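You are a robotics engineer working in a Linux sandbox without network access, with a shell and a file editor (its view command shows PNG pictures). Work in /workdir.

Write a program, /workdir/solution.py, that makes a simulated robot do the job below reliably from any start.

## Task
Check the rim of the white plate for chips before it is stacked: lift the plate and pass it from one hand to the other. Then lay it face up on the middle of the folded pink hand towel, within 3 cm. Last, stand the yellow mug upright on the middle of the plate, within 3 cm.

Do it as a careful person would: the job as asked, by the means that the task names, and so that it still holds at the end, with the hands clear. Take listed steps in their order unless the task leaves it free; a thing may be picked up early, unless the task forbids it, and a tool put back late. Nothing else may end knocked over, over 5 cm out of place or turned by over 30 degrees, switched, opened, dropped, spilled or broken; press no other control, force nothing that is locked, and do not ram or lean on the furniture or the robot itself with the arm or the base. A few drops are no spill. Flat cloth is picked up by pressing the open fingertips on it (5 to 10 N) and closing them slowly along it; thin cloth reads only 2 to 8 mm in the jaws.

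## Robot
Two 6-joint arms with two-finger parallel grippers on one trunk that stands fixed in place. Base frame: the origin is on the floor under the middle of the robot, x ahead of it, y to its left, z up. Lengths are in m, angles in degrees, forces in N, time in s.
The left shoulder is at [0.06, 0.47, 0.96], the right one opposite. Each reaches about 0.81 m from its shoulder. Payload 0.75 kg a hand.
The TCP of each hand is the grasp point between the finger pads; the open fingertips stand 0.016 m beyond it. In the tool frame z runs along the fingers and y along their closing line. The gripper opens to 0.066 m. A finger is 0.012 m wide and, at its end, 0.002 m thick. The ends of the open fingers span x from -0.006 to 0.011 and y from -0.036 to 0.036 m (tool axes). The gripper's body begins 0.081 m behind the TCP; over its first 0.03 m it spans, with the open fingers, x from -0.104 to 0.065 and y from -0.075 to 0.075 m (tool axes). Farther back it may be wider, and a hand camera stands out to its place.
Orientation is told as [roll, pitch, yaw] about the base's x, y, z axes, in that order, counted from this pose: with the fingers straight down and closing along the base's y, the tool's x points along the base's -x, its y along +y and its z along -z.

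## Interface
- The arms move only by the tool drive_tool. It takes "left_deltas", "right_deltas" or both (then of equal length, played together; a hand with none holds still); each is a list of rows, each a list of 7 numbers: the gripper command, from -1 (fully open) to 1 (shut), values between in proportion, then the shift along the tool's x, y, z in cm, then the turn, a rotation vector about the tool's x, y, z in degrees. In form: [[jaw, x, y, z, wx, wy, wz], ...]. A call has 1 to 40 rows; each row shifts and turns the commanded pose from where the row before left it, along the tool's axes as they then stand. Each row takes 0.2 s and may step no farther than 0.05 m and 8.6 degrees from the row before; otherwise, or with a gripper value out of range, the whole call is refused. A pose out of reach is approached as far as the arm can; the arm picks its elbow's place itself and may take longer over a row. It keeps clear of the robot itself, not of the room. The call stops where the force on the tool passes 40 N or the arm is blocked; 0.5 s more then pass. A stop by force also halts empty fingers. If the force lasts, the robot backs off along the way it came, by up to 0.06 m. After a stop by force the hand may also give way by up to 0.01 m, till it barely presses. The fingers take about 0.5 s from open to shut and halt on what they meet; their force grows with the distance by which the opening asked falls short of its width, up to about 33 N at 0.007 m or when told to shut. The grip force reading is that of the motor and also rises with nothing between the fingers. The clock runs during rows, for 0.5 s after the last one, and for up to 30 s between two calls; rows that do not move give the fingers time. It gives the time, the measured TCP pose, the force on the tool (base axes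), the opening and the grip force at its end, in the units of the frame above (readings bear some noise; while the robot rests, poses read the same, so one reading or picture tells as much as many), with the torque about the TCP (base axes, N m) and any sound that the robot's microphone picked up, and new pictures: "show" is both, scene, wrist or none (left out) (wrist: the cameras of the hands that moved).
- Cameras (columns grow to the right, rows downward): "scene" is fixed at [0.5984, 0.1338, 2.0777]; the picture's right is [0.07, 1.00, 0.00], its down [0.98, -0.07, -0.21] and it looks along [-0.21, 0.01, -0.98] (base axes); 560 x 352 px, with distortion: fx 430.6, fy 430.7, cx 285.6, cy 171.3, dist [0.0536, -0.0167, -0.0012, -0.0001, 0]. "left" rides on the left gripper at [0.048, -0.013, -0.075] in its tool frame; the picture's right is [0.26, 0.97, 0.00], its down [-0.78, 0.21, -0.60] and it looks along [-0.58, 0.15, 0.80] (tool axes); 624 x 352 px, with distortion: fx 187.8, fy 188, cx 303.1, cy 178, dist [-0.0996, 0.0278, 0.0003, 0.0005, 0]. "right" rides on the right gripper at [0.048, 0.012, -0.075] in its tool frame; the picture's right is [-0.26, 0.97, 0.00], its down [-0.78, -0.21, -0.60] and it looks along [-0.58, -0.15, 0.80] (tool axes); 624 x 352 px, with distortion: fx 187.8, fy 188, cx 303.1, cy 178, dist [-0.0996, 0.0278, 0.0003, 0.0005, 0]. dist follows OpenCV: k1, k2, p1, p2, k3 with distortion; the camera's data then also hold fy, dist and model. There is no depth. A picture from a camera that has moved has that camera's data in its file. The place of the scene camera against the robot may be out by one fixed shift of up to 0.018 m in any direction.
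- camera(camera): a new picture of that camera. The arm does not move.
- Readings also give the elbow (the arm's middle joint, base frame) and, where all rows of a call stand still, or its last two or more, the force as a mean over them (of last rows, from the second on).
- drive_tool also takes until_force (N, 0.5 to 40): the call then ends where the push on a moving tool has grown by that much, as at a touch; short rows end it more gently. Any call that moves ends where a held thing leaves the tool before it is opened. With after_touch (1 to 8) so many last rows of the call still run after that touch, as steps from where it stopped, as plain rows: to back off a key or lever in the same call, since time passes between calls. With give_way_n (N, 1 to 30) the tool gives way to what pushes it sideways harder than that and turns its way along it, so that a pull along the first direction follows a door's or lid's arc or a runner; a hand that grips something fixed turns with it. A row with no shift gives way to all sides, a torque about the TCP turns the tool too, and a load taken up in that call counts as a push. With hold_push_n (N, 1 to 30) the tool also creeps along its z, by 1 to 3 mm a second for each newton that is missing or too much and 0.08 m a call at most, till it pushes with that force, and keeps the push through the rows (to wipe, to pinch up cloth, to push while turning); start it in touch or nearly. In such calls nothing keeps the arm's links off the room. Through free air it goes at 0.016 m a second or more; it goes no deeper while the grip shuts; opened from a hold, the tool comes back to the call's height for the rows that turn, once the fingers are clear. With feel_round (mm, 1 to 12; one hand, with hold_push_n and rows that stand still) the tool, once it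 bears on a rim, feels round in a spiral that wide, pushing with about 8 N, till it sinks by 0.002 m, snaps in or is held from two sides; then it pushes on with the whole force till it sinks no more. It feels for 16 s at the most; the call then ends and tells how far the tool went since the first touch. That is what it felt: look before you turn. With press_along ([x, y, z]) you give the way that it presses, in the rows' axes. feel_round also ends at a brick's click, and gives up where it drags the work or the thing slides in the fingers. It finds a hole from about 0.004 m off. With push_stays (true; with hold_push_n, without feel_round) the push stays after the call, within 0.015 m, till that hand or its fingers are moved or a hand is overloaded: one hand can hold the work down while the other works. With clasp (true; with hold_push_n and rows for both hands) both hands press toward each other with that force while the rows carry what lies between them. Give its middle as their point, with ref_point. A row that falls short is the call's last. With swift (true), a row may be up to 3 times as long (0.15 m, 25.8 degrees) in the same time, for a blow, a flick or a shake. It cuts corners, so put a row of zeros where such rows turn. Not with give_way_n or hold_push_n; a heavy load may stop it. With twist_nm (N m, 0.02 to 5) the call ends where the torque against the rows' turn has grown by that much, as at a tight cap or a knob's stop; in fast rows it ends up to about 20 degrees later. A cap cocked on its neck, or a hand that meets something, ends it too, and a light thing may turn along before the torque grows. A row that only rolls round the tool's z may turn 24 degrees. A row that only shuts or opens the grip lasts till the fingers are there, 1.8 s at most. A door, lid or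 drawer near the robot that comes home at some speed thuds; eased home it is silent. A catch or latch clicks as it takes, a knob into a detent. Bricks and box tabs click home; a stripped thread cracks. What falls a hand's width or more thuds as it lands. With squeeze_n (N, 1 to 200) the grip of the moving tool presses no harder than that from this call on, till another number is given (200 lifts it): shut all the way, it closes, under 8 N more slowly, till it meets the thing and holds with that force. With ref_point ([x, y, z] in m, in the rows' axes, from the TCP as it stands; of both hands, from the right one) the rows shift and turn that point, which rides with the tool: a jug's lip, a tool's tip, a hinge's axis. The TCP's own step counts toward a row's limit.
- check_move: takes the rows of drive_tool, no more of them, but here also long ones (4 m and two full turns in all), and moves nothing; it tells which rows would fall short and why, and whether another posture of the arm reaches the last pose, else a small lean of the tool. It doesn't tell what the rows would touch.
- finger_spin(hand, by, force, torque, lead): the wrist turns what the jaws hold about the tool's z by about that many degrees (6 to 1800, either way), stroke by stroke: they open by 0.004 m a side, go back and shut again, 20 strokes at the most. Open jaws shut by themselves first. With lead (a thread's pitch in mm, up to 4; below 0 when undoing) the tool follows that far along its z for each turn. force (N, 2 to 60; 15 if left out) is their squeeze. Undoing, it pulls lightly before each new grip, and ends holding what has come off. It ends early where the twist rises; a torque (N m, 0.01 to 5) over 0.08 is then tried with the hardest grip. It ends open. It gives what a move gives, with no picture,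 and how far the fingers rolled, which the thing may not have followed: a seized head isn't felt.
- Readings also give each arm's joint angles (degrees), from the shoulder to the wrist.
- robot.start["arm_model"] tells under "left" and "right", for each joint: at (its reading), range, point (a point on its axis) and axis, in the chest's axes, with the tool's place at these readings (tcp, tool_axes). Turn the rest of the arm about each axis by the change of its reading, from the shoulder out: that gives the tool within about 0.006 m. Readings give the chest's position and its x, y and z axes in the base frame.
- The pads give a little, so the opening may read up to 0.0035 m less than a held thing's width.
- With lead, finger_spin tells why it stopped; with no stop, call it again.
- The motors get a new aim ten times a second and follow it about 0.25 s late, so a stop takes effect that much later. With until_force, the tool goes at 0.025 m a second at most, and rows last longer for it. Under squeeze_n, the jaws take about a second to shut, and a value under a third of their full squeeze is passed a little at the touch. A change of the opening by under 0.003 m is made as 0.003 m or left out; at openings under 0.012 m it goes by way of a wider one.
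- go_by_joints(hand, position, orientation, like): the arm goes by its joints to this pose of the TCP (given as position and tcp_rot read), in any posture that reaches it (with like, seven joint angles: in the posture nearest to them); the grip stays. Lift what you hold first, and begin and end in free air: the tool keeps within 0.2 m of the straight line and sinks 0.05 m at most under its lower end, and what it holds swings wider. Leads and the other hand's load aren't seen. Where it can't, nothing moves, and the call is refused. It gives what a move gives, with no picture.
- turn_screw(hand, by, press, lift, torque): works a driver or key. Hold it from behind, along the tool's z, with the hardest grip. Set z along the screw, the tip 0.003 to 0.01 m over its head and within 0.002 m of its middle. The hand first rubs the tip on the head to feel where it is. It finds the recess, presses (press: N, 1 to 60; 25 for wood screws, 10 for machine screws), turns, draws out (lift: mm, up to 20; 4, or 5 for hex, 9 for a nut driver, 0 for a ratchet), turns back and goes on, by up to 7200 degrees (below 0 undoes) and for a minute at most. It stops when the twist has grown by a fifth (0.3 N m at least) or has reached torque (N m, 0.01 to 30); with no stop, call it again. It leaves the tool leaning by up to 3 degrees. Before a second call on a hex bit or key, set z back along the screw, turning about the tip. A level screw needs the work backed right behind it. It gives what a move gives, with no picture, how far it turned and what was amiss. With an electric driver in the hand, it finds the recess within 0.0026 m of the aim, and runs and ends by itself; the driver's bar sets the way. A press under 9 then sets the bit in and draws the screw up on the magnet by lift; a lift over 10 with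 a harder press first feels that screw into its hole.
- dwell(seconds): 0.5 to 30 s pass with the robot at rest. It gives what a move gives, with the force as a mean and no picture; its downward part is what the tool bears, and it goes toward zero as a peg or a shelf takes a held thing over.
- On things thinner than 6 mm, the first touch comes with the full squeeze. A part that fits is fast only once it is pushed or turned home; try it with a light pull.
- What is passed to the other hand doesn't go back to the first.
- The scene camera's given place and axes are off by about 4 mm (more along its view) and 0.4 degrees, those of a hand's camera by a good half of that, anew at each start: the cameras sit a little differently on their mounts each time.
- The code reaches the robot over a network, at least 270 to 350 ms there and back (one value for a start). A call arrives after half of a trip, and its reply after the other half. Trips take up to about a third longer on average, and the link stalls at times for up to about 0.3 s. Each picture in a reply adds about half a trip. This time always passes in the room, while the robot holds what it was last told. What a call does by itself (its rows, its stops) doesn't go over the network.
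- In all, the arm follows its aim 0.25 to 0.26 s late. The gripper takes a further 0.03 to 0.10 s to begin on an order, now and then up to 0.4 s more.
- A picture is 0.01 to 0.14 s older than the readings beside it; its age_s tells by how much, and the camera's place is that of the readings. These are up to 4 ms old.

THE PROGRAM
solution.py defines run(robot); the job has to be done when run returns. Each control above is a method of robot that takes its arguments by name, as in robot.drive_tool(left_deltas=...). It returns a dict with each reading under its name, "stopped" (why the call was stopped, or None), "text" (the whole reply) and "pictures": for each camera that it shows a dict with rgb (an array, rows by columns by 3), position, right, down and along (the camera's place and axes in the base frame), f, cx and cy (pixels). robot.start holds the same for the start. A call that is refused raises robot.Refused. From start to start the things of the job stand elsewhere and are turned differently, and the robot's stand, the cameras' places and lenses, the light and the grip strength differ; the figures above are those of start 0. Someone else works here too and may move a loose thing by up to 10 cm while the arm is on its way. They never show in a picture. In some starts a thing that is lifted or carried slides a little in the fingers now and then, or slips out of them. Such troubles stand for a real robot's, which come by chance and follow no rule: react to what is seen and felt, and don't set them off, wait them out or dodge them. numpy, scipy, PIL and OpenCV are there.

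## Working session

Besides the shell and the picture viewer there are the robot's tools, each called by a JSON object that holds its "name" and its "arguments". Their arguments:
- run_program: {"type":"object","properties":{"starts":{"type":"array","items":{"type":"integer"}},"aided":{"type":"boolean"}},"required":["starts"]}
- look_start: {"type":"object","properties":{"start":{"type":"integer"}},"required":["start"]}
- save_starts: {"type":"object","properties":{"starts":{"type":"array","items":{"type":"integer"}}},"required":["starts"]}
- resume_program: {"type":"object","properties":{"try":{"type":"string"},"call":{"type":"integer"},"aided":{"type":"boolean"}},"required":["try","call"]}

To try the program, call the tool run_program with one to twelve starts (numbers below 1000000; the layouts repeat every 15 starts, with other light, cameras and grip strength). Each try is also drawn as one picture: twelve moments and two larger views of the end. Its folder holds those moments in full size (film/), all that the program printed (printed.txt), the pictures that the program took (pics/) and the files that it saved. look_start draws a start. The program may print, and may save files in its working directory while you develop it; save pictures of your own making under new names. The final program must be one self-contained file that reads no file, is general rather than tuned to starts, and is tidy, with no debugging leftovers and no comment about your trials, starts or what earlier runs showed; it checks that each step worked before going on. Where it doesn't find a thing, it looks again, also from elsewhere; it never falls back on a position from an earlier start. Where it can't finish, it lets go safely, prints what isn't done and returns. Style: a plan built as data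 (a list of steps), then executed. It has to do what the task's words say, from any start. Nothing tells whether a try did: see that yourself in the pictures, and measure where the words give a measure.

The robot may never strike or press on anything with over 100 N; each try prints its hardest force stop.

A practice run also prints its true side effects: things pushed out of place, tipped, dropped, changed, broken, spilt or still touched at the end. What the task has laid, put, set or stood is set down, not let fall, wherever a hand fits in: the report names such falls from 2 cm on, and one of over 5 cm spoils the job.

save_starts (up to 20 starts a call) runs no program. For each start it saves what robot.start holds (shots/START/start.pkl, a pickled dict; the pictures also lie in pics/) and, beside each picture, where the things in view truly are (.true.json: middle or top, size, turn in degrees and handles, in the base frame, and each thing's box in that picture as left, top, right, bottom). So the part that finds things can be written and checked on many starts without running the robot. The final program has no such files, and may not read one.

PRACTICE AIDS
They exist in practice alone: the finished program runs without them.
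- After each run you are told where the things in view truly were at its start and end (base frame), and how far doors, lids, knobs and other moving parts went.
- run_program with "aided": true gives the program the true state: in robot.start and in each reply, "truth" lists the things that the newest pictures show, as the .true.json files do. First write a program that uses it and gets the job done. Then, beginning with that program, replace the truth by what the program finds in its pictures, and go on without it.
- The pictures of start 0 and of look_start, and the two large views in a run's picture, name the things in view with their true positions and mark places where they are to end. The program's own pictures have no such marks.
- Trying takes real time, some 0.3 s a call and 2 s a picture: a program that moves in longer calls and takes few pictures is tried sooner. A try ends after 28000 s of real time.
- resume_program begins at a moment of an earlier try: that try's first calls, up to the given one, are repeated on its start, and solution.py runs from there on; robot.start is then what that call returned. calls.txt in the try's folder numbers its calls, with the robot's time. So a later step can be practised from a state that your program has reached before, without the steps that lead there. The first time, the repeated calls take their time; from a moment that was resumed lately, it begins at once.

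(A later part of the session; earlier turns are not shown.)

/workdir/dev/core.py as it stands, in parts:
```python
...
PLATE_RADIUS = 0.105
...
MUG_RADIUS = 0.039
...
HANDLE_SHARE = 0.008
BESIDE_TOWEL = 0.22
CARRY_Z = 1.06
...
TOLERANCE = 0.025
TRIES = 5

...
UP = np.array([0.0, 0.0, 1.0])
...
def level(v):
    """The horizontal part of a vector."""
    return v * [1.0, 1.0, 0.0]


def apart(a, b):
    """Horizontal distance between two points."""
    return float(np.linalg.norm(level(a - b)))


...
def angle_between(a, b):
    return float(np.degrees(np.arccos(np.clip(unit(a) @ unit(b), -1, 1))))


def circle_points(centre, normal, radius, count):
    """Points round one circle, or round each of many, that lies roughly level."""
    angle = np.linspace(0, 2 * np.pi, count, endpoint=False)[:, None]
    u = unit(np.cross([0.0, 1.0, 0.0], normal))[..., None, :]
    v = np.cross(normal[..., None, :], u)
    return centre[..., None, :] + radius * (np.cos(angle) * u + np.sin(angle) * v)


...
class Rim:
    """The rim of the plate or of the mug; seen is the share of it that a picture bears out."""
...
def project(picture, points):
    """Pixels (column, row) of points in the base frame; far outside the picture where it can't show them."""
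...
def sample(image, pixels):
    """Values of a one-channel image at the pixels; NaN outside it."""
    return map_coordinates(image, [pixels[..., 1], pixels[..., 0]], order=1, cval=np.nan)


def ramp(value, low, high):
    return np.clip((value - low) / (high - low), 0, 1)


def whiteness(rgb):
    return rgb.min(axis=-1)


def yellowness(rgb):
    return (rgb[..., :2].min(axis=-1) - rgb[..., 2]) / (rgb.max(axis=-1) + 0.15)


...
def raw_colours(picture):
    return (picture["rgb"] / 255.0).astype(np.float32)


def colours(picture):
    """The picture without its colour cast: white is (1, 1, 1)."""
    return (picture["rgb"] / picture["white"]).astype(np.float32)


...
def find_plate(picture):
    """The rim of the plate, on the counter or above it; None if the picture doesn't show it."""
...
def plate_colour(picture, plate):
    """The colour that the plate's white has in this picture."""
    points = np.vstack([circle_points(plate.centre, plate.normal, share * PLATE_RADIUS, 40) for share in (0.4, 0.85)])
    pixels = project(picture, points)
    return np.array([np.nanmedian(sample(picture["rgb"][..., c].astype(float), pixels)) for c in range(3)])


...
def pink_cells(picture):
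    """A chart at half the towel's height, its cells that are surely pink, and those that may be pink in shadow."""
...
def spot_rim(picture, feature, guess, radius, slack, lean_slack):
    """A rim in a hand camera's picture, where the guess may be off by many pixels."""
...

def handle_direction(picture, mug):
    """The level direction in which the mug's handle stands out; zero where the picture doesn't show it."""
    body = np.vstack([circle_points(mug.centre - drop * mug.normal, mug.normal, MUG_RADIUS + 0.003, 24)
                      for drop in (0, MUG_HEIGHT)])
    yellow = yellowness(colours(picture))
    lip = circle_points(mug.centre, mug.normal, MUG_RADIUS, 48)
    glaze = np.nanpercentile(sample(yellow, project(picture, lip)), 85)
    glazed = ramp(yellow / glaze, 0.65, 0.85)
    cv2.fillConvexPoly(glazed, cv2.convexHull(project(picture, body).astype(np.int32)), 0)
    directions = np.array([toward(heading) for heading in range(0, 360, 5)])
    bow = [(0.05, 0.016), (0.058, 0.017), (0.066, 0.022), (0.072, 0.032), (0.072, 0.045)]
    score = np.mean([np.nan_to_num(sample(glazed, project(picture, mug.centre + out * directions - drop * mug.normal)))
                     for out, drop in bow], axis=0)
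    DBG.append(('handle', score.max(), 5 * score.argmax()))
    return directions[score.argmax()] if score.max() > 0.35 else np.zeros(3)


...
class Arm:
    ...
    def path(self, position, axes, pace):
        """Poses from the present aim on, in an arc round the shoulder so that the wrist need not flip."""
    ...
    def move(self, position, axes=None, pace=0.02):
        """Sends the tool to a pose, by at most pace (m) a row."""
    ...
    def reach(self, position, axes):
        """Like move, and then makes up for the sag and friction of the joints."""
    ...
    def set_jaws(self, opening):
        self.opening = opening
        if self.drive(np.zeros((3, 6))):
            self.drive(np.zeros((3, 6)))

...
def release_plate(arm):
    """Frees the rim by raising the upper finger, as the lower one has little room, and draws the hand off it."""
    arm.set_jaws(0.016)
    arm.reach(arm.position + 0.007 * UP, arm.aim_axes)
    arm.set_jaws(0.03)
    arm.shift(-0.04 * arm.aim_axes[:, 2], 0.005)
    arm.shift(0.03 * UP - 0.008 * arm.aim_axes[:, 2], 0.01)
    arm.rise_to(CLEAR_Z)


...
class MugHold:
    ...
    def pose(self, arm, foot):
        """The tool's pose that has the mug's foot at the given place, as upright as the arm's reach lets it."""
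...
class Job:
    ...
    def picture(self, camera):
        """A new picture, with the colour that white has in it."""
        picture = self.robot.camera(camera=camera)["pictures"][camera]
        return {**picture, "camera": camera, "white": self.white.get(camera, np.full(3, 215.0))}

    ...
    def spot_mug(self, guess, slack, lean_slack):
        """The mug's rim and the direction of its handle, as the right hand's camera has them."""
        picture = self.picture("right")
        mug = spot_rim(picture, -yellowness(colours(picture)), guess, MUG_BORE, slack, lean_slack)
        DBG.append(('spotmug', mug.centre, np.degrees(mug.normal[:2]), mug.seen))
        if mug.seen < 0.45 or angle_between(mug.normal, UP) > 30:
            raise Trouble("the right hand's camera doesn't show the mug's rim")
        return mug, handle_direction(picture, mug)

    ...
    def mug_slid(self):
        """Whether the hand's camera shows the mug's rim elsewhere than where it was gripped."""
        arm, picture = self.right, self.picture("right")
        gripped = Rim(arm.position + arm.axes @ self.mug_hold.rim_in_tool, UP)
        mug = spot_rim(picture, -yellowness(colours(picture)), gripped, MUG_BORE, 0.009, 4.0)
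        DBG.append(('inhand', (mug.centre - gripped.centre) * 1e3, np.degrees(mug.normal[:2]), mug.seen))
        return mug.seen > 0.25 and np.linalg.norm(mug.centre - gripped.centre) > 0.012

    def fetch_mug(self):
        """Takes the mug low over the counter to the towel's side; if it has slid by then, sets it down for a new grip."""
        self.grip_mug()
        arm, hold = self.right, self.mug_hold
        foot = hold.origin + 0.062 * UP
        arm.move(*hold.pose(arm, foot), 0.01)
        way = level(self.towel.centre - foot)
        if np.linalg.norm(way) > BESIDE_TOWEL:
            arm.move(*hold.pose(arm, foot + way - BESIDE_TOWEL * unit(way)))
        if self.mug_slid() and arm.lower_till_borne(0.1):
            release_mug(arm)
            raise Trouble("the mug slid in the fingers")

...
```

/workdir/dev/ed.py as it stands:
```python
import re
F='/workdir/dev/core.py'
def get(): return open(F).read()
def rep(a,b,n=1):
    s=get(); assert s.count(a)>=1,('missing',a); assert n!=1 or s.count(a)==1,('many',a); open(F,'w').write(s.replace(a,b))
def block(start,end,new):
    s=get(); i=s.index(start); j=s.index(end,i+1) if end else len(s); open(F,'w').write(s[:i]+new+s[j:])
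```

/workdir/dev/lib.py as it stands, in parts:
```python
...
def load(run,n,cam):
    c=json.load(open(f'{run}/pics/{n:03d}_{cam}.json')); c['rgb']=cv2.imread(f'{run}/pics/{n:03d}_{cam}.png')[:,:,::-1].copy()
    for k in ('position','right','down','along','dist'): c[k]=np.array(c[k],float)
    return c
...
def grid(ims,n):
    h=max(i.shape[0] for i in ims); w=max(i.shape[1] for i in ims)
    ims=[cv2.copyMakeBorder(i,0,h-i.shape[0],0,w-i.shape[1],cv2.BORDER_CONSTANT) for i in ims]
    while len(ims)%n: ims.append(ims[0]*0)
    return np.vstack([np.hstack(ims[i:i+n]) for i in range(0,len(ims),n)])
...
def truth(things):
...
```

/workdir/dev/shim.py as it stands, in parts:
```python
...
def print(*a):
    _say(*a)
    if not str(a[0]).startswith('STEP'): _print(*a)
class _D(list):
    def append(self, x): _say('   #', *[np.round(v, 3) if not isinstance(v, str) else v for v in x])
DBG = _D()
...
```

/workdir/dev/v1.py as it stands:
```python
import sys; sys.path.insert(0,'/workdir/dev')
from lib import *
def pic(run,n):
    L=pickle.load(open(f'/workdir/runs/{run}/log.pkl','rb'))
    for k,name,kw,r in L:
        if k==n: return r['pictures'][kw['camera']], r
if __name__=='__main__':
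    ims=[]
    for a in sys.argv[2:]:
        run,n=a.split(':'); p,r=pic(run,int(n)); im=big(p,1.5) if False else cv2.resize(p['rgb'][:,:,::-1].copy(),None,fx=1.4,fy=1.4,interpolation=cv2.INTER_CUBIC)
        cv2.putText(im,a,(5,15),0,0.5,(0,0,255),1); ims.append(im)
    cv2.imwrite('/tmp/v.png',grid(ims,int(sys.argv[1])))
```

```bash
cd /workdir/dev; cat > s3.py <<'EOF'
import sys,glob,re; sys.path.insert(0,'/workdir/dev')
from lib import *
import core; from core import *
core.DBG=[]
rows=[]
for run in sorted(sum([glob.glob('/workdir/runs/'+g) for g in sys.argv[1:]],[])):
    L={n:(kw,r) for n,name,kw,r in pickle.load(open(f'{run}/log.pkl','rb')) if name=='camera'}
    tr=open(f'{run}/trace.txt').read().split('\n'); white=None
    for a,b in zip(tr,tr[1:]):
        if ' cam right' not in a: continue
        n=int(a.split()[0]); p=dict(L[n][1]['pictures']['right']); T=truth(L[n][1]['truth'])
        if white is None and '# spot ' in b:
            f=spot_rim(p,whiteness(raw_colours(p)),Rim(T['plate'],UP),PLATE_RADIUS,0.015,5.0); white=plate_colour(p,f)
        if 'spotmug' in b:
            v=[float(x) for x in re.findall(r'-?\d+\.?\d*(?:e-?\d+)?',b)]; p['white']=white
            nn=np.radians(v[3:5]); m=Rim(np.array(v[:3]),np.r_[nn,np.sqrt(1-nn@nn)])
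            y=sample(yellowness(colours(p)),project(p,circle_points(m.centre,m.normal,0.037,48)))
            rows.append((np.nanpercentile(y,75).round(2),np.nanmedian(y).round(2),v[2],round(np.hypot(*v[3:5]),1),v[5],round(apart(m.centre,T['mug'])*1e3) if 'mug' in T else -1,run[-11:],n))
rows.sort()
for r in rows[:8]: print(*r)
good=[r for r in rows if 0<=r[5]<20]
print(len(good),'z',min(r[2] for r in good),max(r[2] for r in good),'lean',max(r[3] for r in good),'seen',min(r[4] for r in good))
print([tuple(map(str,r)) for r in rows if r[5]>=20])
EOF
python s3.py '010_*' '011_*' '012_*' '013_*' 2>&1 | grep -v Warn
```

```text
0.19 0.14 0.98 11.8 0.567 135 013_start42 85
0.21 0.16 0.967 8.0 0.217 83 011_start21 53
0.21 0.21 0.968 3.0 0.167 98 012_start36 54
0.24 0.22 0.981 12.1 0.0 139 013_start42 87
0.27 0.26 0.962 3.5 0.0 83 012_start27 61
0.39 0.36 0.952 4.8 0.925 12 011_start15 79
0.39 0.36 0.953 4.6 0.85 11 010_start15 60
0.4 0.35 0.961 0.3 0.642 6 013_start39 61
94 z 0.951 0.965 lean 8.7 seen 0.608
[('0.19', '0.14', '0.98', '11.8', '0.567', '135', '013_start42', '85'), ('0.21', '0.16', '0.967', '8.0', '0.217', '83', '011_start21', '53'), ('0.21', '0.21', '0.968', '3.0', '0.167', '98', '012_start36', '54'), ('0.24', '0.22', '0.981', '12.1', '0.0', '139', '013_start42', '87'), ('0.27', '0.26', '0.962', '3.5', '0.0', '83', '012_start27', '61')]
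```

```bash
cd /workdir/dev; cat > e3.py <<'EOF'
from ed import *
rep('''def handle_direction(picture, mug):''','''def lip_glaze(picture, mug):
    """How yellow the mug's lip is in this picture."""
    lip = circle_points(mug.centre, mug.normal, MUG_RADIUS - 0.001, 48)
    return np.percentile(np.nan_to_num(sample(yellowness(colours(picture)), project(picture, lip))), 85)


def handle_direction(picture, mug):''')
rep('''    yellow = yellowness(colours(picture))
    lip = circle_points(mug.centre, mug.normal, MUG_RADIUS, 48)
    glaze = np.nanpercentile(sample(yellow, project(picture, lip)), 85)
    glazed = ramp(yellow / glaze, 0.65, 0.85)
''','''    glazed = ramp(yellowness(colours(picture)) / max(lip_glaze(picture, mug), 0.1), 0.65, 0.85)
''')
rep('''        if mug.seen < 0.45 or angle_between(mug.normal, UP) > 30:''','''        DBG.append(('glaze', lip_glaze(picture, mug)))
        if mug.seen < 0.45 or lip_glaze(picture, mug) < 0.3 or angle_between(mug.normal, UP) > 30:''')
rep('''        """Whether the hand's camera shows the mug's rim elsewhere than where it was gripped."""''','''        """Whether the hand's camera shows the mug hanging lower than it was gripped."""''')
rep('np.linalg.norm(mug.centre - gripped.centre) > 0.012','gripped.centre[2] - mug.centre[2] > 0.012')
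rep('TRIES = 5','TRIES = 8')
rep('BESIDE_TOWEL = 0.22','BESIDE_TOWEL = 0.21')
rep('''        foot = hold.origin + 0.062 * UP
        arm.move(*hold.pose(arm, foot), 0.01)
        way = level(self.towel.centre - foot)
''','''        from_edge = np.clip(self.towel.centre[0] - self.mug.centre[0], 0, 0.025)
        foot = hold.origin + [from_edge, 0, 0.062]
        arm.move(*hold.pose(arm, foot), 0.01)
        way = level(self.towel.centre + self.scene_to_hand - foot)
''')
rep('''    arm.set_jaws(0.016)
    arm.reach(arm.position + 0.007 * UP, arm.aim_axes)
''','''    above = arm.position + 0.007 * UP
    arm.move(above)
    arm.set_jaws(0.016)
    arm.reach(above, arm.aim_axes)
''')
EOF
python e3.py; cat core.py shim.py > ../solution.py
python - <<'EOF'
import pickle
d=pickle.load(open('/workdir/shots/0/start.pkl','rb'))
m=d['arm_model']['right']
for j in (m['joints'] if 'joints' in m else m): print(j)
EOF
```

```text
at
range
point
axis
slides
tcp
tool_axes
```

{"name": "run_program", "arguments": {"starts": [100,101,102,103,104,105,106,107,108,109,110,111]}}

```text
start 100: the program ran to its end; ended at 121 s after 85 calls; force stops 0; side effects: none; picture: runs/014_start100/film.png
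truly, at the start (base frame, m): plate middle [0.51, 0.27, 0.967], turned -90.0 degrees; folded hand towel middle [0.448, -0.01, 0.888], turned 24.0 degrees; mug middle [0.452, -0.255, 0.908], turned -90.0 degrees; mug middle [0.51, 0.251, 0.908], turned -90.0 degrees
truly, at the end (base frame, m): plate middle [0.448, -0.003, 0.919], turned -123.0 degrees; folded hand towel middle [0.451, -0.007, 0.883], turned 25.0 degrees; mug middle [0.446, -0.01, 0.959], turned -76.0 degrees; mug middle [0.47, 0.531, 0.908], turned -90.0 degrees; mug middle [0.51, 0.251, 0.908], turned -90.0 degrees; press stud middle [0.647, -0.49, 0.866], turned -90.0 degrees; stud press lever middle [0.704, -0.67, 1.127], turned to -0.0 degrees (shut 0.0, open 28.0); rolled socks middle [0.636, -0.32, 0.883]; stud tray middle [0.67, -0.49, 0.866], turned -90.0 degrees; press stud middle [0.676, -0.479, 0.866], turned -90.0 degrees
truly, parts that move: left bench drawer slides from 0 (shut) to 328 (open) mm: 0 at the start, 0 to 0 on the way, 0 at the end; battery tester contact arm turns from 0 (shut) to 95 (open) degrees: 95 at the start, 95 to 95 on the way, 95 at the end; battery tester test button slides from 0 (shut) to 2 (open) mm: -0 at the start, -0 to -0 on the way, -0 at the end; middle bench drawer slides from 0 (shut) to 328 (open) mm: 0 at the start, 0 to 0 on the way, 0 at the end; stud press lever turns from 0 (shut) to 28 (open) degrees: -0 at the start, -0 to -0 on the way, -0 at the end
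The plate lies 0.6 cm from the towel's middle, the mug stands 1.0 cm from the plate's middle.
Done.

start 101: the program ran to its end; ended at 124 s after 85 calls; force stops 0; side effects: none; picture: runs/014_start101/film.png
truly, at the start (base frame, m): plate middle [0.46, 0.27, 0.967], turned -90.0 degrees; folded hand towel middle [0.42, 0.022, 0.888], turned 79.0 degrees; mug middle [0.329, -0.281, 0.908], turned -90.0 degrees; mug middle [0.46, 0.251, 0.908], turned -90.0 degrees; stud press lever middle [0.654, -0.67, 1.127], turned to -0.0 degrees (shut 0.0, open 28.0); rolled socks middle [0.586, -0.32, 0.883]; stud tray middle [0.62, -0.49, 0.866], turned -90.0 degrees; mug middle [0.42, 0.531, 0.908], turned -90.0 degrees
truly, at the end (base frame, m): plate middle [0.421, 0.019, 0.917], turned -142.0 degrees; folded hand towel middle [0.42, 0.022, 0.883], turned 79.0 degrees; mug middle [0.427, 0.0, 0.958], turned -75.0 degrees; mug middle [0.42, 0.531, 0.908], turned -90.0 degrees; mug middle [0.46, 0.251, 0.908], turned -90.0 degrees; stud press lever middle [0.654, -0.67, 1.127], turned to -0.0 degrees (shut 0.0, open 28.0); rolled socks middle [0.586, -0.32, 0.883]; stud tray middle [0.62, -0.49, 0.866], turned -90.0 degrees; left bench drawer middle [0.472, 0.474, 0.721], slid to 0.0 (shut 0.0, open 0.328); right bench drawer middle [0.472, -0.539, 0.721], slid to 0.0 (shut 0.0, open 0.328)
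truly, parts that move: stud press lever turns from 0 (shut) to 28 (open) degrees: -0 at the start, -0 to -0 on the way, -0 at the end; left bench drawer slides from 0 (shut) to 328 (open) mm: 0 at the start, 0 to 0 on the way, 0 at the end; battery tester contact arm turns from 0 (shut) to 95 (open) degrees: 95 at the start, 95 to 95 on the way, 95 at the end; battery tester test button slides from 0 (shut) to 2 (open) mm: -0 at the start, -0 to -0 on the way, -0 at the end; middle bench drawer slides from 0 (shut) to 328 (open) mm: 0 at the start, 0 to 0 on the way, 0 at the end; right bench drawer slides from 0 (shut) to 328 (open) mm: 0 at the start, 0 to 0 on the way, 0 at the end
The plate lies 0.6 cm from the towel's middle, the mug stands 1.6 cm from the plate's middle.
Done.

start 102: the program ran to its end; ended at 130 s after 91 calls; force stops 0; side effects: none; picture: runs/014_start102/film.png
truly, at the start (base frame, m): plate middle [0.51, 0.27, 0.967], turned -90.0 degrees; folded hand towel middle [0.47, -0.046, 0.888], turned 105.0 degrees; mug middle [0.456, -0.298, 0.908], turned -90.0 degrees; mug middle [0.47, 0.531, 0.908], turned -90.0 degrees
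truly, at the end (base frame, m): plate middle [0.479, -0.034, 0.919], turned -126.0 degrees; folded hand towel middle [0.47, -0.046, 0.883], turned 105.0 degrees; mug middle [0.484, -0.044, 0.959], turned -66.0 degrees; mug middle [0.47, 0.531, 0.908], turned -90.0 degrees; mug middle [0.51, 0.251, 0.908], turned -90.0 degrees; press stud middle [0.64, -0.458, 0.866], turned -90.0 degrees; press stud middle [0.64, -0.522, 0.866], turned -90.0 degrees; press stud middle [0.647, -0.49, 0.866], turned -90.0 degrees; stud press lever middle [0.704, -0.67, 1.127], turned to -0.0 degrees (shut 0.0, open 28.0); rolled socks middle [0.636, -0.32, 0.883]; curtain rings drawer middle [0.02, -0.734, 1.019], slid to 0.0 (shut 0.0, open 0.117); press stud middle [0.662, -0.514, 0.866], turned -90.0 degrees; stud tray middle [0.67, -0.49, 0.866], turned -90.0 degrees; press stud middle [0.676, -0.479, 0.866], turned -90.0 degrees; press stud middle [0.676, -0.497, 0.866], turned -90.0 degrees; press stud middle [0.678, -0.53, 0.866], turned -90.0 degrees
truly, parts that move: left bench drawer slides from 0 (shut) to 328 (open) mm: 0 at the start, 0 to 0 on the way, 0 at the end; battery tester contact arm turns from 0 (shut) to 95 (open) degrees: 95 at the start, 95 to 95 on the way, 95 at the end; battery tester test button slides from 0 (shut) to 2 (open) mm: -0 at the start, -0 to -0 on the way, -0 at the end; middle bench drawer slides from 0 (shut) to 328 (open) mm: 0 at the start, 0 to 0 on the way, 0 at the end; thimbles drawer slides from 0 (shut) to 117 (open) mm: 0 at the start, 0 to 0 on the way, 0 at the end; curtain rings drawer slides from 0 (shut) to 117 (open) mm: 0 at the start, 0 to 0 on the way, 0 at the end; stud press lever turns from 0 (shut) to 28 (open) degrees: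 -0 at the start, -0 to -0 on the way, -0 at the end
The plate lies 1.7 cm from the towel's middle, the mug stands 1.0 cm from the plate's middle.
Done.

start 103: the program ran to its end; ended at 125 s after 89 calls; force stops 0; side effects: none; picture: runs/014_start103/film.png
truly, at the start (base frame, m): plate middle [0.56, 0.22, 0.967], turned -90.0 degrees; folded hand towel middle [0.459, -0.174, 0.888], turned 89.0 degrees; mug middle [0.494, -0.518, 0.908], turned -90.0 degrees; mug middle [0.52, 0.481, 0.908], turned -90.0 degrees
truly, at the end (base frame, m): plate middle [0.457, -0.169, 0.918], turned -107.0 degrees; folded hand towel middle [0.459, -0.173, 0.883], turned 90.0 degrees; mug middle [0.455, -0.172, 0.959], turned -60.0 degrees; mug middle [0.52, 0.481, 0.908], turned -90.0 degrees; grey thread drawer middle [0.07, -0.784, 1.187], slid to 0.0 (shut 0.0, open 0.117); thimbles drawer middle [0.07, -0.784, 1.103], slid to 0.0 (shut 0.0, open 0.117); mug middle [0.56, 0.201, 0.908], turned -90.0 degrees; curtain rings drawer middle [0.07, -0.784, 1.019], slid to 0.0 (shut 0.0, open 0.117)
truly, parts that move: left bench drawer slides from 0 (shut) to 328 (open) mm: 0 at the start, 0 to 0 on the way, 0 at the end; battery tester contact arm turns from 0 (shut) to 95 (open) degrees: 95 at the start, 95 to 95 on the way, 95 at the end; battery tester test button slides from 0 (shut) to 2 (open) mm: -0 at the start, -0 to -0 on the way, -0 at the end; middle bench drawer slides from 0 (shut) to 328 (open) mm: 0 at the start, 0 to 0 on the way, 0 at the end; stud press lever turns from 0 (shut) to 28 (open) degrees: -0 at the start, -0 to -0 on the way, -0 at the end; stud press ram slides from 0 (shut) to 46 (open) mm: -0 at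 the start, -0 to -0 on the way, -0 at the end; grey thread drawer slides from 0 (shut) to 117 (open) mm: 0 at the start, 0 to 0 on the way, 0 at the end; thimbles drawer slides from 0 (shut) to 117 (open) mm: 0 at the start, 0 to 0 on the way, 0 at the end
The plate lies 0.5 cm from the towel's middle, the mug stands 1.6 cm from the plate's middle.
Done.

start 104: the program ran to its end; ended at 130 s after 88 calls; force stops 0; side effects: none; picture: runs/014_start104/film.png
truly, at the start (base frame, m): plate middle [0.51, 0.22, 0.967], turned -90.0 degrees; folded hand towel middle [0.442, -0.012, 0.888], turned 158.0 degrees; mug middle [0.525, -0.552, 0.908], turned -90.0 degrees; mug middle [0.47, 0.481, 0.908], turned -90.0 degrees
truly, at the end (base frame, m): plate middle [0.444, -0.005, 0.918], turned -110.0 degrees; folded hand towel middle [0.442, -0.012, 0.883], turned 158.0 degrees; mug middle [0.445, -0.019, 0.958], turned -45.0 degrees; mug middle [0.47, 0.481, 0.908], turned -90.0 degrees; mug middle [0.51, 0.201, 0.908], turned -90.0 degrees; rolled socks middle [0.636, -0.37, 0.883]; stud tray middle [0.67, -0.54, 0.866], turned -90.0 degrees; thimbles drawer middle [0.02, -0.784, 1.103], slid to 0.0 (shut 0.0, open 0.117); stud press lever middle [0.704, -0.72, 1.127], turned to -0.0 degrees (shut 0.0, open 28.0)
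truly, parts that move: left bench drawer slides from 0 (shut) to 328 (open) mm: 0 at the start, 0 to 0 on the way, 0 at the end; battery tester contact arm turns from 0 (shut) to 95 (open) degrees: 95 at the start, 95 to 95 on the way, 95 at the end; battery tester test button slides from 0 (shut) to 2 (open) mm: -0 at the start, -0 to -0 on the way, -0 at the end; middle bench drawer slides from 0 (shut) to 328 (open) mm: 0 at the start, 0 to 0 on the way, 0 at the end; stud press ram slides from 0 (shut) to 46 (open) mm: -0 at the start, -0 to -0 on the way, -0 at the end; tag printer print button slides from 0 (shut) to 2 (open) mm: -0 at the start, -0 to -0 on the way, -0 at the end; stud press lever turns from 0 (shut) to 28 (open) degrees: -0 at the start, -0 to -0 on the way, -0 at the end; thimbles drawer slides from 0 (shut) to 117 (open) mm: 0 at the start, 0 to 0 on the way, 0 at the end
The plate lies 1.0 cm from the towel's middle, the mug stands 1.3 cm from the plate's middle.
Done.

start 105: the program ran to its end; ended at 125 s after 88 calls; force stops 0; side effects: none; picture: runs/014_start105/film.png
truly, at the start (base frame, m): plate middle [0.56, 0.27, 0.967], turned -90.0 degrees; folded hand towel middle [0.476, 0.07, 0.888], turned -174.0 degrees; mug middle [0.462, -0.3, 0.908], turned -90.0 degrees; mug middle [0.52, 0.531, 0.908], turned -90.0 degrees
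truly, at the end (base frame, m): plate middle [0.487, 0.073, 0.917], turned -107.0 degrees; folded hand towel middle [0.476, 0.071, 0.883], turned -174.0 degrees; mug middle [0.491, 0.068, 0.958], turned -63.0 degrees; mug middle [0.52, 0.531, 0.908], turned -90.0 degrees; mug middle [0.56, 0.251, 0.908], turned -90.0 degrees; curtain rings drawer middle [0.07, -0.734, 1.019], slid to 0.0 (shut 0.0, open 0.117)
truly, parts that move: left bench drawer slides from 0 (shut) to 328 (open) mm: 0 at the start, 0 to 0 on the way, 0 at the end; battery tester contact arm turns from 0 (shut) to 95 (open) degrees: 95 at the start, 95 to 95 on the way, 95 at the end; battery tester test button slides from 0 (shut) to 2 (open) mm: -0 at the start, -0 to -0 on the way, -0 at the end; middle bench drawer slides from 0 (shut) to 328 (open) mm: 0 at the start, 0 to 0 on the way, 0 at the end; thimbles drawer slides from 0 (shut) to 117 (open) mm: 0 at the start, 0 to 0 on the way, 0 at the end; curtain rings drawer slides from 0 (shut) to 117 (open) mm: 0 at the start, 0 to 0 on the way, 0 at the end
The plate lies 1.4 cm from the towel's middle, the mug stands 1.3 cm from the plate's middle.
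Done.

start 106: the program ran to its end; ended at 124 s after 89 calls; force stops 0; side effects: none; picture: runs/014_start106/film.png
truly, at the start (base frame, m): plate middle [0.56, 0.27, 0.967], turned -90.0 degrees; folded hand towel middle [0.48, 0.055, 0.888], turned 168.0 degrees; mug middle [0.479, -0.273, 0.908], turned -90.0 degrees; mug middle [0.52, 0.531, 0.908], turned -90.0 degrees
truly, at the end (base frame, m): plate middle [0.478, 0.056, 0.917], turned -115.0 degrees; folded hand towel middle [0.48, 0.055, 0.883], turned 168.0 degrees; mug middle [0.469, 0.05, 0.958], turned -41.0 degrees; mug middle [0.52, 0.531, 0.908], turned -90.0 degrees; mug middle [0.56, 0.251, 0.908], turned -90.0 degrees
truly, parts that move: left bench drawer slides from 0 (shut) to 328 (open) mm: 0 at the start, 0 to 0 on the way, 0 at the end; battery tester contact arm turns from 0 (shut) to 95 (open) degrees: 95 at the start, 95 to 95 on the way, 95 at the end; battery tester test button slides from 0 (shut) to 2 (open) mm: -0 at the start, -0 to -0 on the way, -0 at the end; middle bench drawer slides from 0 (shut) to 328 (open) mm: 0 at the start, 0 to 0 on the way, 0 at the end
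The plate lies 0.4 cm from the towel's middle, the mug stands 2.3 cm from the plate's middle.
Done.

start 107: the program ran to its end; ended at 136 s after 94 calls; force stops 0; side effects: none; picture: runs/014_start107/film.png
truly, at the start (base frame, m): plate middle [0.46, 0.27, 0.967], turned -90.0 degrees; folded hand towel middle [0.456, -0.045, 0.888], turned 82.0 degrees; mug middle [0.319, -0.337, 0.908], turned -90.0 degrees; mug middle [0.46, 0.251, 0.908], turned -90.0 degrees; rechargeable battery middle [0.613, -0.106, 0.871], turned 17.0 degrees; rechargeable battery middle [0.608, -0.19, 0.871], turned -174.0 degrees; mug middle [0.42, 0.531, 0.908], turned -90.0 degrees
truly, at the end (base frame, m): plate middle [0.451, -0.036, 0.918], turned -128.0 degrees; folded hand towel middle [0.457, -0.045, 0.883], turned 83.0 degrees; mug middle [0.451, -0.04, 0.959], turned -66.0 degrees; mug middle [0.42, 0.531, 0.908], turned -90.0 degrees; mug middle [0.46, 0.251, 0.908], turned -90.0 degrees; stud press lever middle [0.654, -0.67, 1.127], turned to -0.0 degrees (shut 0.0, open 28.0); rolled socks middle [0.585, -0.32, 0.883]; press stud middle [0.612, -0.514, 0.866], turned -90.0 degrees; stud tray middle [0.62, -0.49, 0.866], turned -90.0 degrees; left bench drawer middle [0.472, 0.474, 0.721], slid to 0.0 (shut 0.0, open 0.328); stud press ram middle [0.71, -0.67, 0.994], slid to -0.0 (shut 0.0, open 0.046); right bench drawer middle [0.472, -0.539, 0.721], slid to 0.0 (shut 0.0, open 0.328)
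truly, parts that move: left bench drawer slides from 0 (shut) to 328 (open) mm: 0 at the start, 0 to 0 on the way, 0 at the end; battery tester contact arm turns from 0 (shut) to 95 (open) degrees: 95 at the start, 95 to 95 on the way, 95 at the end; battery tester test button slides from 0 (shut) to 2 (open) mm: -0 at the start, -0 to -0 on the way, -0 at the end; middle bench drawer slides from 0 (shut) to 328 (open) mm: 0 at the start, 0 to 0 on the way, 0 at the end; right bench drawer slides from 0 (shut) to 328 (open) mm: 0 at the start, 0 to 0 on the way, 0 at the end; stud press lever turns from 0 (shut) to 28 (open) degrees: -0 at the start, -0 to -0 on the way, -0 at the end; stud press ram slides from 0 (shut) to 46 (open) mm: -0 at the start, -0 to -0 on the way, -0 at the end
The plate lies 0.8 cm from the towel's middle, the mug stands 1.1 cm from the plate's middle.
Done.

start 108: the program ran to its end; ended at 117 s after 85 calls; force stops 0; side effects: none; picture: runs/014_start108/film.png
truly, at the start (base frame, m): plate middle [0.51, 0.32, 0.967], turned -90.0 degrees; folded hand towel middle [0.455, 0.055, 0.888], turned -172.0 degrees; mug middle [0.492, -0.306, 0.908], turned -90.0 degrees; mug middle [0.51, 0.301, 0.908], turned -90.0 degrees; rubber feet drawer middle [0.62, -0.705, 1.311], slid to 0.0 (shut 0.0, open 0.105); stud press lever middle [0.704, -0.62, 1.127], turned to -0.0 degrees (shut 0.0, open 28.0); press stud middle [0.64, -0.472, 0.866], turned -90.0 degrees
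truly, at the end (base frame, m): plate middle [0.453, 0.058, 0.917], turned -108.0 degrees; folded hand towel middle [0.455, 0.055, 0.883], turned -172.0 degrees; mug middle [0.448, 0.055, 0.958], turned -55.0 degrees; mug middle [0.47, 0.581, 0.908], turned -90.0 degrees; mug middle [0.51, 0.301, 0.908], turned -90.0 degrees; stud press lever middle [0.704, -0.62, 1.127], turned to -0.0 degrees (shut 0.0, open 28.0); rubber feet drawer middle [0.62, -0.705, 1.311], slid to 0.0 (shut 0.0, open 0.105); stud tray middle [0.67, -0.44, 0.866], turned -90.0 degrees; rolled socks middle [0.636, -0.27, 0.883]
truly, parts that move: rubber feet drawer slides from 0 (shut) to 105 (open) mm: 0 at the start, 0 to 0 on the way, 0 at the end; stud press lever turns from 0 (shut) to 28 (open) degrees: -0 at the start, -0 to -0 on the way, -0 at the end; left bench drawer slides from 0 (shut) to 328 (open) mm: 0 at the start, 0 to 0 on the way, 0 at the end; battery tester contact arm turns from 0 (shut) to 95 (open) degrees: 95 at the start, 95 to 95 on the way, 95 at the end; battery tester test button slides from 0 (shut) to 2 (open) mm: -0 at the start, -0 to -0 on the way, -0 at the end; middle bench drawer slides from 0 (shut) to 328 (open) mm: 0 at the start, 0 to 0 on the way, 0 at the end
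The plate lies 0.3 cm from the towel's middle, the mug stands 1.8 cm from the plate's middle.
Done.

start 109: the program ran to its end; ended at 126 s after 88 calls; force stops 0; side effects: none; picture: runs/014_start109/film.png
truly, at the start (base frame, m): plate middle [0.46, 0.22, 0.967], turned -90.0 degrees; folded hand towel middle [0.396, -0.128, 0.888], turned 84.0 degrees; mug middle [0.51, -0.53, 0.908], turned -90.0 degrees; mug middle [0.46, 0.201, 0.908], turned -90.0 degrees; rechargeable battery middle [0.608, -0.24, 0.871], turned -174.0 degrees; rechargeable battery middle [0.613, -0.156, 0.871], turned 17.0 degrees; rolled socks middle [0.585, -0.37, 0.883]; rechargeable battery middle [0.626, -0.198, 0.871], turned -76.0 degrees
truly, at the end (base frame, m): plate middle [0.401, -0.122, 0.918], turned -123.0 degrees; folded hand towel middle [0.398, -0.126, 0.883], turned 84.0 degrees; mug middle [0.415, -0.122, 0.958], turned -38.0 degrees; mug middle [0.42, 0.481, 0.908], turned -90.0 degrees; rolled socks middle [0.585, -0.37, 0.883]; mug middle [0.46, 0.201, 0.908], turned -90.0 degrees; stud tray middle [0.62, -0.54, 0.866], turned -90.0 degrees; stud press lever middle [0.654, -0.72, 1.127], turned to -0.0 degrees (shut 0.0, open 28.0); rolled socks middle [0.675, -0.37, 0.886]; rechargeable battery middle [0.608, -0.24, 0.871], turned -174.0 degrees
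truly, parts that move: left bench drawer slides from 0 (shut) to 328 (open) mm: 0 at the start, 0 to 0 on the way, 0 at the end; battery tester contact arm turns from 0 (shut) to 95 (open) degrees: 95 at the start, 95 to 95 on the way, 95 at the end; battery tester test button slides from 0 (shut) to 2 (open) mm: -0 at the start, -0 to -0 on the way, -0 at the end; middle bench drawer slides from 0 (shut) to 328 (open) mm: 0 at the start, 0 to 0 on the way, 0 at the end; stud press lever turns from 0 (shut) to 28 (open) degrees: -0 at the start, -0 to -0 on the way, -0 at the end; stud press ram slides from 0 (shut) to 46 (open) mm: -0 at the start, -0 to -0 on the way, -0 at the end; tag printer print button slides from 0 (shut) to 2 (open) mm: -0 at the start, -0 to -0 on the way, -0 at the end
The plate lies 0.7 cm from the towel's middle, the mug stands 1.4 cm from the plate's middle.
Done.

start 110: the program ran to its end; ended at 153 s after 100 calls; force stops 0; side effects: none; picture: runs/014_start110/film.png
truly, at the start (base frame, m): plate middle [0.51, 0.27, 0.967], turned -90.0 degrees; folded hand towel middle [0.478, -0.077, 0.888], turned 121.0 degrees; mug middle [0.38, -0.408, 0.908], turned -90.0 degrees; mug middle [0.47, 0.531, 0.908], turned -90.0 degrees
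truly, at the end (base frame, m): plate middle [0.474, -0.077, 0.917], turned -119.0 degrees; folded hand towel middle [0.478, -0.077, 0.883], turned 121.0 degrees; mug middle [0.469, -0.08, 0.958], turned -74.0 degrees; mug middle [0.47, 0.531, 0.908], turned -90.0 degrees; mug middle [0.51, 0.251, 0.908], turned -90.0 degrees; press stud middle [0.64, -0.458, 0.866], turned -90.0 degrees; stud press lever middle [0.704, -0.67, 1.127], turned to -0.0 degrees (shut 0.0, open 28.0); rolled socks middle [0.635, -0.32, 0.883]; press stud middle [0.662, -0.514, 0.866], turned -90.0 degrees; stud tray middle [0.67, -0.49, 0.866], turned -90.0 degrees; press stud middle [0.676, -0.497, 0.866], turned -90.0 degrees; press stud middle [0.677, -0.53, 0.866], turned -90.0 degrees
truly, parts that move: left bench drawer slides from 0 (shut) to 328 (open) mm: 0 at the start, 0 to 0 on the way, 0 at the end; battery tester contact arm turns from 0 (shut) to 95 (open) degrees: 95 at the start, 95 to 95 on the way, 95 at the end; battery tester test button slides from 0 (shut) to 2 (open) mm: -0 at the start, -0 to -0 on the way, -0 at the end; middle bench drawer slides from 0 (shut) to 328 (open) mm: 0 at the start, 0 to 0 on the way, 0 at the end; stud press lever turns from 0 (shut) to 28 (open) degrees: -0 at the start, -0 to -0 on the way, -0 at the end; right bench drawer slides from 0 (shut) to 328 (open) mm: 0 at the start, 0 to 0 on the way, 0 at the end; stud press ram slides from 0 (shut) to 46 (open) mm: -0 at the start, -0 to -0 on the way, -0 at the end
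lay the plate on the towel: the towel has been moved
The plate lies 0.3 cm from the towel's middle, the mug stands 1.8 cm from the plate's middle.
Done.

start 111: the program ran to its end; ended at 121 s after 87 calls; force stops 0; side effects: none; picture: runs/014_start111/film.png
truly, at the start (base frame, m): plate middle [0.46, 0.27, 0.967], turned -90.0 degrees; folded hand towel middle [0.39, -0.029, 0.888], turned -110.0 degrees; mug middle [0.51, -0.45, 0.908], turned -90.0 degrees; mug middle [0.46, 0.251, 0.908], turned -90.0 degrees; rechargeable battery middle [0.613, -0.106, 0.871], turned 17.0 degrees
truly, at the end (base frame, m): plate middle [0.389, -0.023, 0.917], turned -110.0 degrees; folded hand towel middle [0.39, -0.029, 0.882], turned -110.0 degrees; mug middle [0.404, -0.029, 0.957], turned -43.0 degrees; mug middle [0.42, 0.531, 0.908], turned -90.0 degrees; mug middle [0.46, 0.251, 0.908], turned -90.0 degrees; press stud middle [0.59, -0.458, 0.866], turned -90.0 degrees; stud press lever middle [0.654, -0.67, 1.127], turned to -0.0 degrees (shut 0.0, open 28.0); press stud middle [0.59, -0.522, 0.866], turned -90.0 degrees; press stud middle [0.597, -0.49, 0.866], turned -90.0 degrees; rolled socks middle [0.585, -0.32, 0.883]; press stud middle [0.612, -0.514, 0.866], turned -90.0 degrees; stud tray middle [0.62, -0.49, 0.866], turned -90.0 degrees; press stud middle [0.626, -0.479, 0.866], turned -90.0 degrees; press stud middle [0.626, -0.497, 0.866], turned -90.0 degrees; press stud middle [0.627, -0.53, 0.866], turned -90.0 degrees; press stud middle [0.64, -0.443, 0.866], turned -90.0 degrees
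truly, parts that move: left bench drawer slides from 0 (shut) to 328 (open) mm: 0 at the start, 0 to 0 on the way, 0 at the end; battery tester contact arm turns from 0 (shut) to 95 (open) degrees: 95 at the start, 95 to 95 on the way, 95 at the end; battery tester test button slides from 0 (shut) to 2 (open) mm: -0 at the start, -0 to -0 on the way, -0 at the end; middle bench drawer slides from 0 (shut) to 328 (open) mm: 0 at the start, 0 to 0 on the way, 0 at the end; stud press lever turns from 0 (shut) to 28 (open) degrees: -0 at the start, -0 to -0 on the way, -0 at the end
The plate lies 0.6 cm from the towel's middle, the mug stands 1.4 cm from the plate's middle.
Done.
```

```bash
cd /workdir/dev; python summ.py '014_*'; grep -h glaze ../runs/014_*/trace.txt | awk '{printf "%s ",$3}'; ls ../runs/014_start100
```

```text
014_start100 seen .74 .65 .63 .65 .86 .74 .58 .78 .73 .29 lgap4.8-5.0 rgap3.5-4.8 Fmax 27
014_start101 seen .8 .67 .59 .65 .72 .60 .61 .8 .78 .30 lgap4.1-4.1 rgap3.7-7.4 Fmax 35
014_start102 seen .93 .82 .65 .6 .86 .68 .55 .78 .75 .45 lgap3.5-3.8 rgap3.5-4.9 Fmax 33
014_start103 seen .73 .66 .55 .90 .61 .48 .53 .8 .7 .49 lgap5.5-6.5 rgap3.6-3.6 Fmax 24
014_start104 seen .86 .68 .69 .83 .70 .64 .9 .65 .36 lgap4.6-5.3 rgap4.6-6.7 Fmax 29
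014_start105 seen .76 .63 .62 .81 .74 .65 .79 .77 .32 lgap3.7-4.0 rgap3.7-6.2 Fmax 34
014_start106 seen .8 .7 .66 .86 .72 .61 .82 .8 .36 lgap4.1-4.4 rgap3.7-6.1 Fmax 29
014_start107 seen .91 .68 .70 .85 .84 .6 .59 .77 .70 .43 lgap3.8-4.1 rgap3.6-5.5 Fmax 30
014_start108 seen .93 .7 .61 .67 .7 .56 .85 .72 .37 lgap4.0-4.0 rgap3.6-5.2 Fmax 30
014_start109 seen .84 .74 .60 .8 .69 .53 .56 .80 .75 .45 lgap4.3-4.6 rgap5.0-5.1 Fmax 20
014_start110 seen .81 .64 .63 .91 .70 .55 .77 .74 .53 lgap3.8-3.8 rgap3.5-5.6 Fmax 27
014_start111 seen .90 .64 .64 .63 .76 .75 .60 .81 .75 .46 lgap4.0-4.2 rgap3.7-4.4 Fmax 31
0.409 0.422 0.417 0.432 0.416 0.395 0.469 0.474 0.436 0.441 0.365 0.406 0.446 0.434 0.432 0.448 0.417 0.428 0.443 0.434 0.447 0.439 0.431 0.449 calls.txt
film
film.png
log.pkl
pics
printed.txt
solution.py
trace.txt
```

```bash
cd /workdir/dev; grep -B5 -A22 'strayed cm2 [1-9]' ../runs/014_start110/trace.txt | cut -c1-150 | head -48; grep -h strayed ../runs/01[1-4]_*/trace.txt | awk '{print $4}' | sort -n | tail -12 | tr '\n' ' '
cat > v3.py <<'EOF'
import sys,re; sys.path.insert(0,'/workdir/dev')
from lib import *
from v1 import pic
import core; from core import *
core.DBG=[]
run=sys.argv[1]
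p,_=pic(run,1); p=dict(p); white=plate_colour(p,find_plate(p)); ims=[]
for n in sys.argv[2:]:
    p=dict(pic(run,int(n))[0]); p['white']=white
    chart,sure,likely=pink_cells(p)
    im=(np.clip(chart.rgb*.85,0,1)*255).astype(np.uint8)[:,:,::-1].copy(); m=im.copy(); m[likely>0]=(255,0,0); m[sure>0]=(0,255,0)
    ims+=[cv2.resize(i[40:200,150:370],None,fx=3,fy=3) for i in (im,m)]
cv2.imwrite('/tmp/v.png',grid(ims,2))
EOF
python v3.py 014_start110 1 $(grep -B3 'strayed cm2 [1-9]' ../runs/014_start110/trace.txt | grep 'cam scene' | awk '{print $1}' | head -1)
```

```text
   # approach -3.0 0 0.002
31 dr r 49.3 [0.4015,-0.126,1.0314] [76.0,-0.3,-48.3] [12,12,-5] 0.0038 33.4 [-1,128,14,-24,78] 
32 cam scene
   # plate 0.919 0.925
   # offset [ 14.183 -28.673  -0.   ]
   # strayed cm2 2.34
33 dr r 52.5 [0.4131,-0.1539,0.9868] [78.0,0.1,-48.1] [0,2,6] 0.0038 33.2 [4,135,0,-37,90] 
34 cam scene
   # plate 0.922 0.967
   # offset [ 3.877 -4.611 -0.   ]
   # strayed cm2 8.01
35 dr r 55.6 [0.4144,-0.1534,1.0596] [75.7,0.3,-48.1] [0,2,-15] 0.0038 32.7 [-6,128,-2,-17,92] 
36 dr r 60.9 [0.4692,-0.4676,1.0693] [76.8,0.3,-89.8] [16,2,-4] 0.0038 32.6 [-20,139,0,-16,90] 
37 cam scene
   # towel -0.003 -0.008 0.951 0.854
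lay the plate on the towel: the towel has been moved
38 dr l 63.1 [0.3336,0.4698,1.1427] [0.0,-3.4,0.1] [5,0,-1] 0.0658 0.2 [-16,92,0,102,0] 
39 dr r 64.5 [0.4682,-0.4684,1.0684] [76.7,0.2,-89.8] [13,2,-6] 0.0038 33.1 [-20,140,0,-16,90] 
40 dr r 65.6 [0.4681,-0.4684,1.0685] [76.7,0.2,-89.8] [11,2,-5] 0.0038 32.5 [-20,140,0,-16,90] 
   # STEP lay the plate on the towel
41 cam scene
   # mug 0.915 0.808
   # handle 0.882 270
   # approach -3.0 0 0.002
42 dr r 72.0 [0.3991,-0.1314,1.0695] [77.1,-0.2,-48.4] [-8,-12,-4] 0.0038 32.7 [-6,127,18,-18,74] 
43 cam scene
   # plate 0.906 0.925
   # offset [ 15.267 -22.403  -0.   ]
   # strayed cm2 0.0
44 dr r 75.7 [0.4151,-0.1477,0.9868] [78.0,0.0,-48.3] [0,3,6] 0.0038 33.1 [5,134,1,-37,89] 
45 cam scene
   # plate 0.926 0.958
   # offset [  3.03 -10.49  -0.  ]
0.0 1.17 2.34 2.88 2.97 3.33 3.87 4.05 4.05 4.23 4.23 8.01 
```

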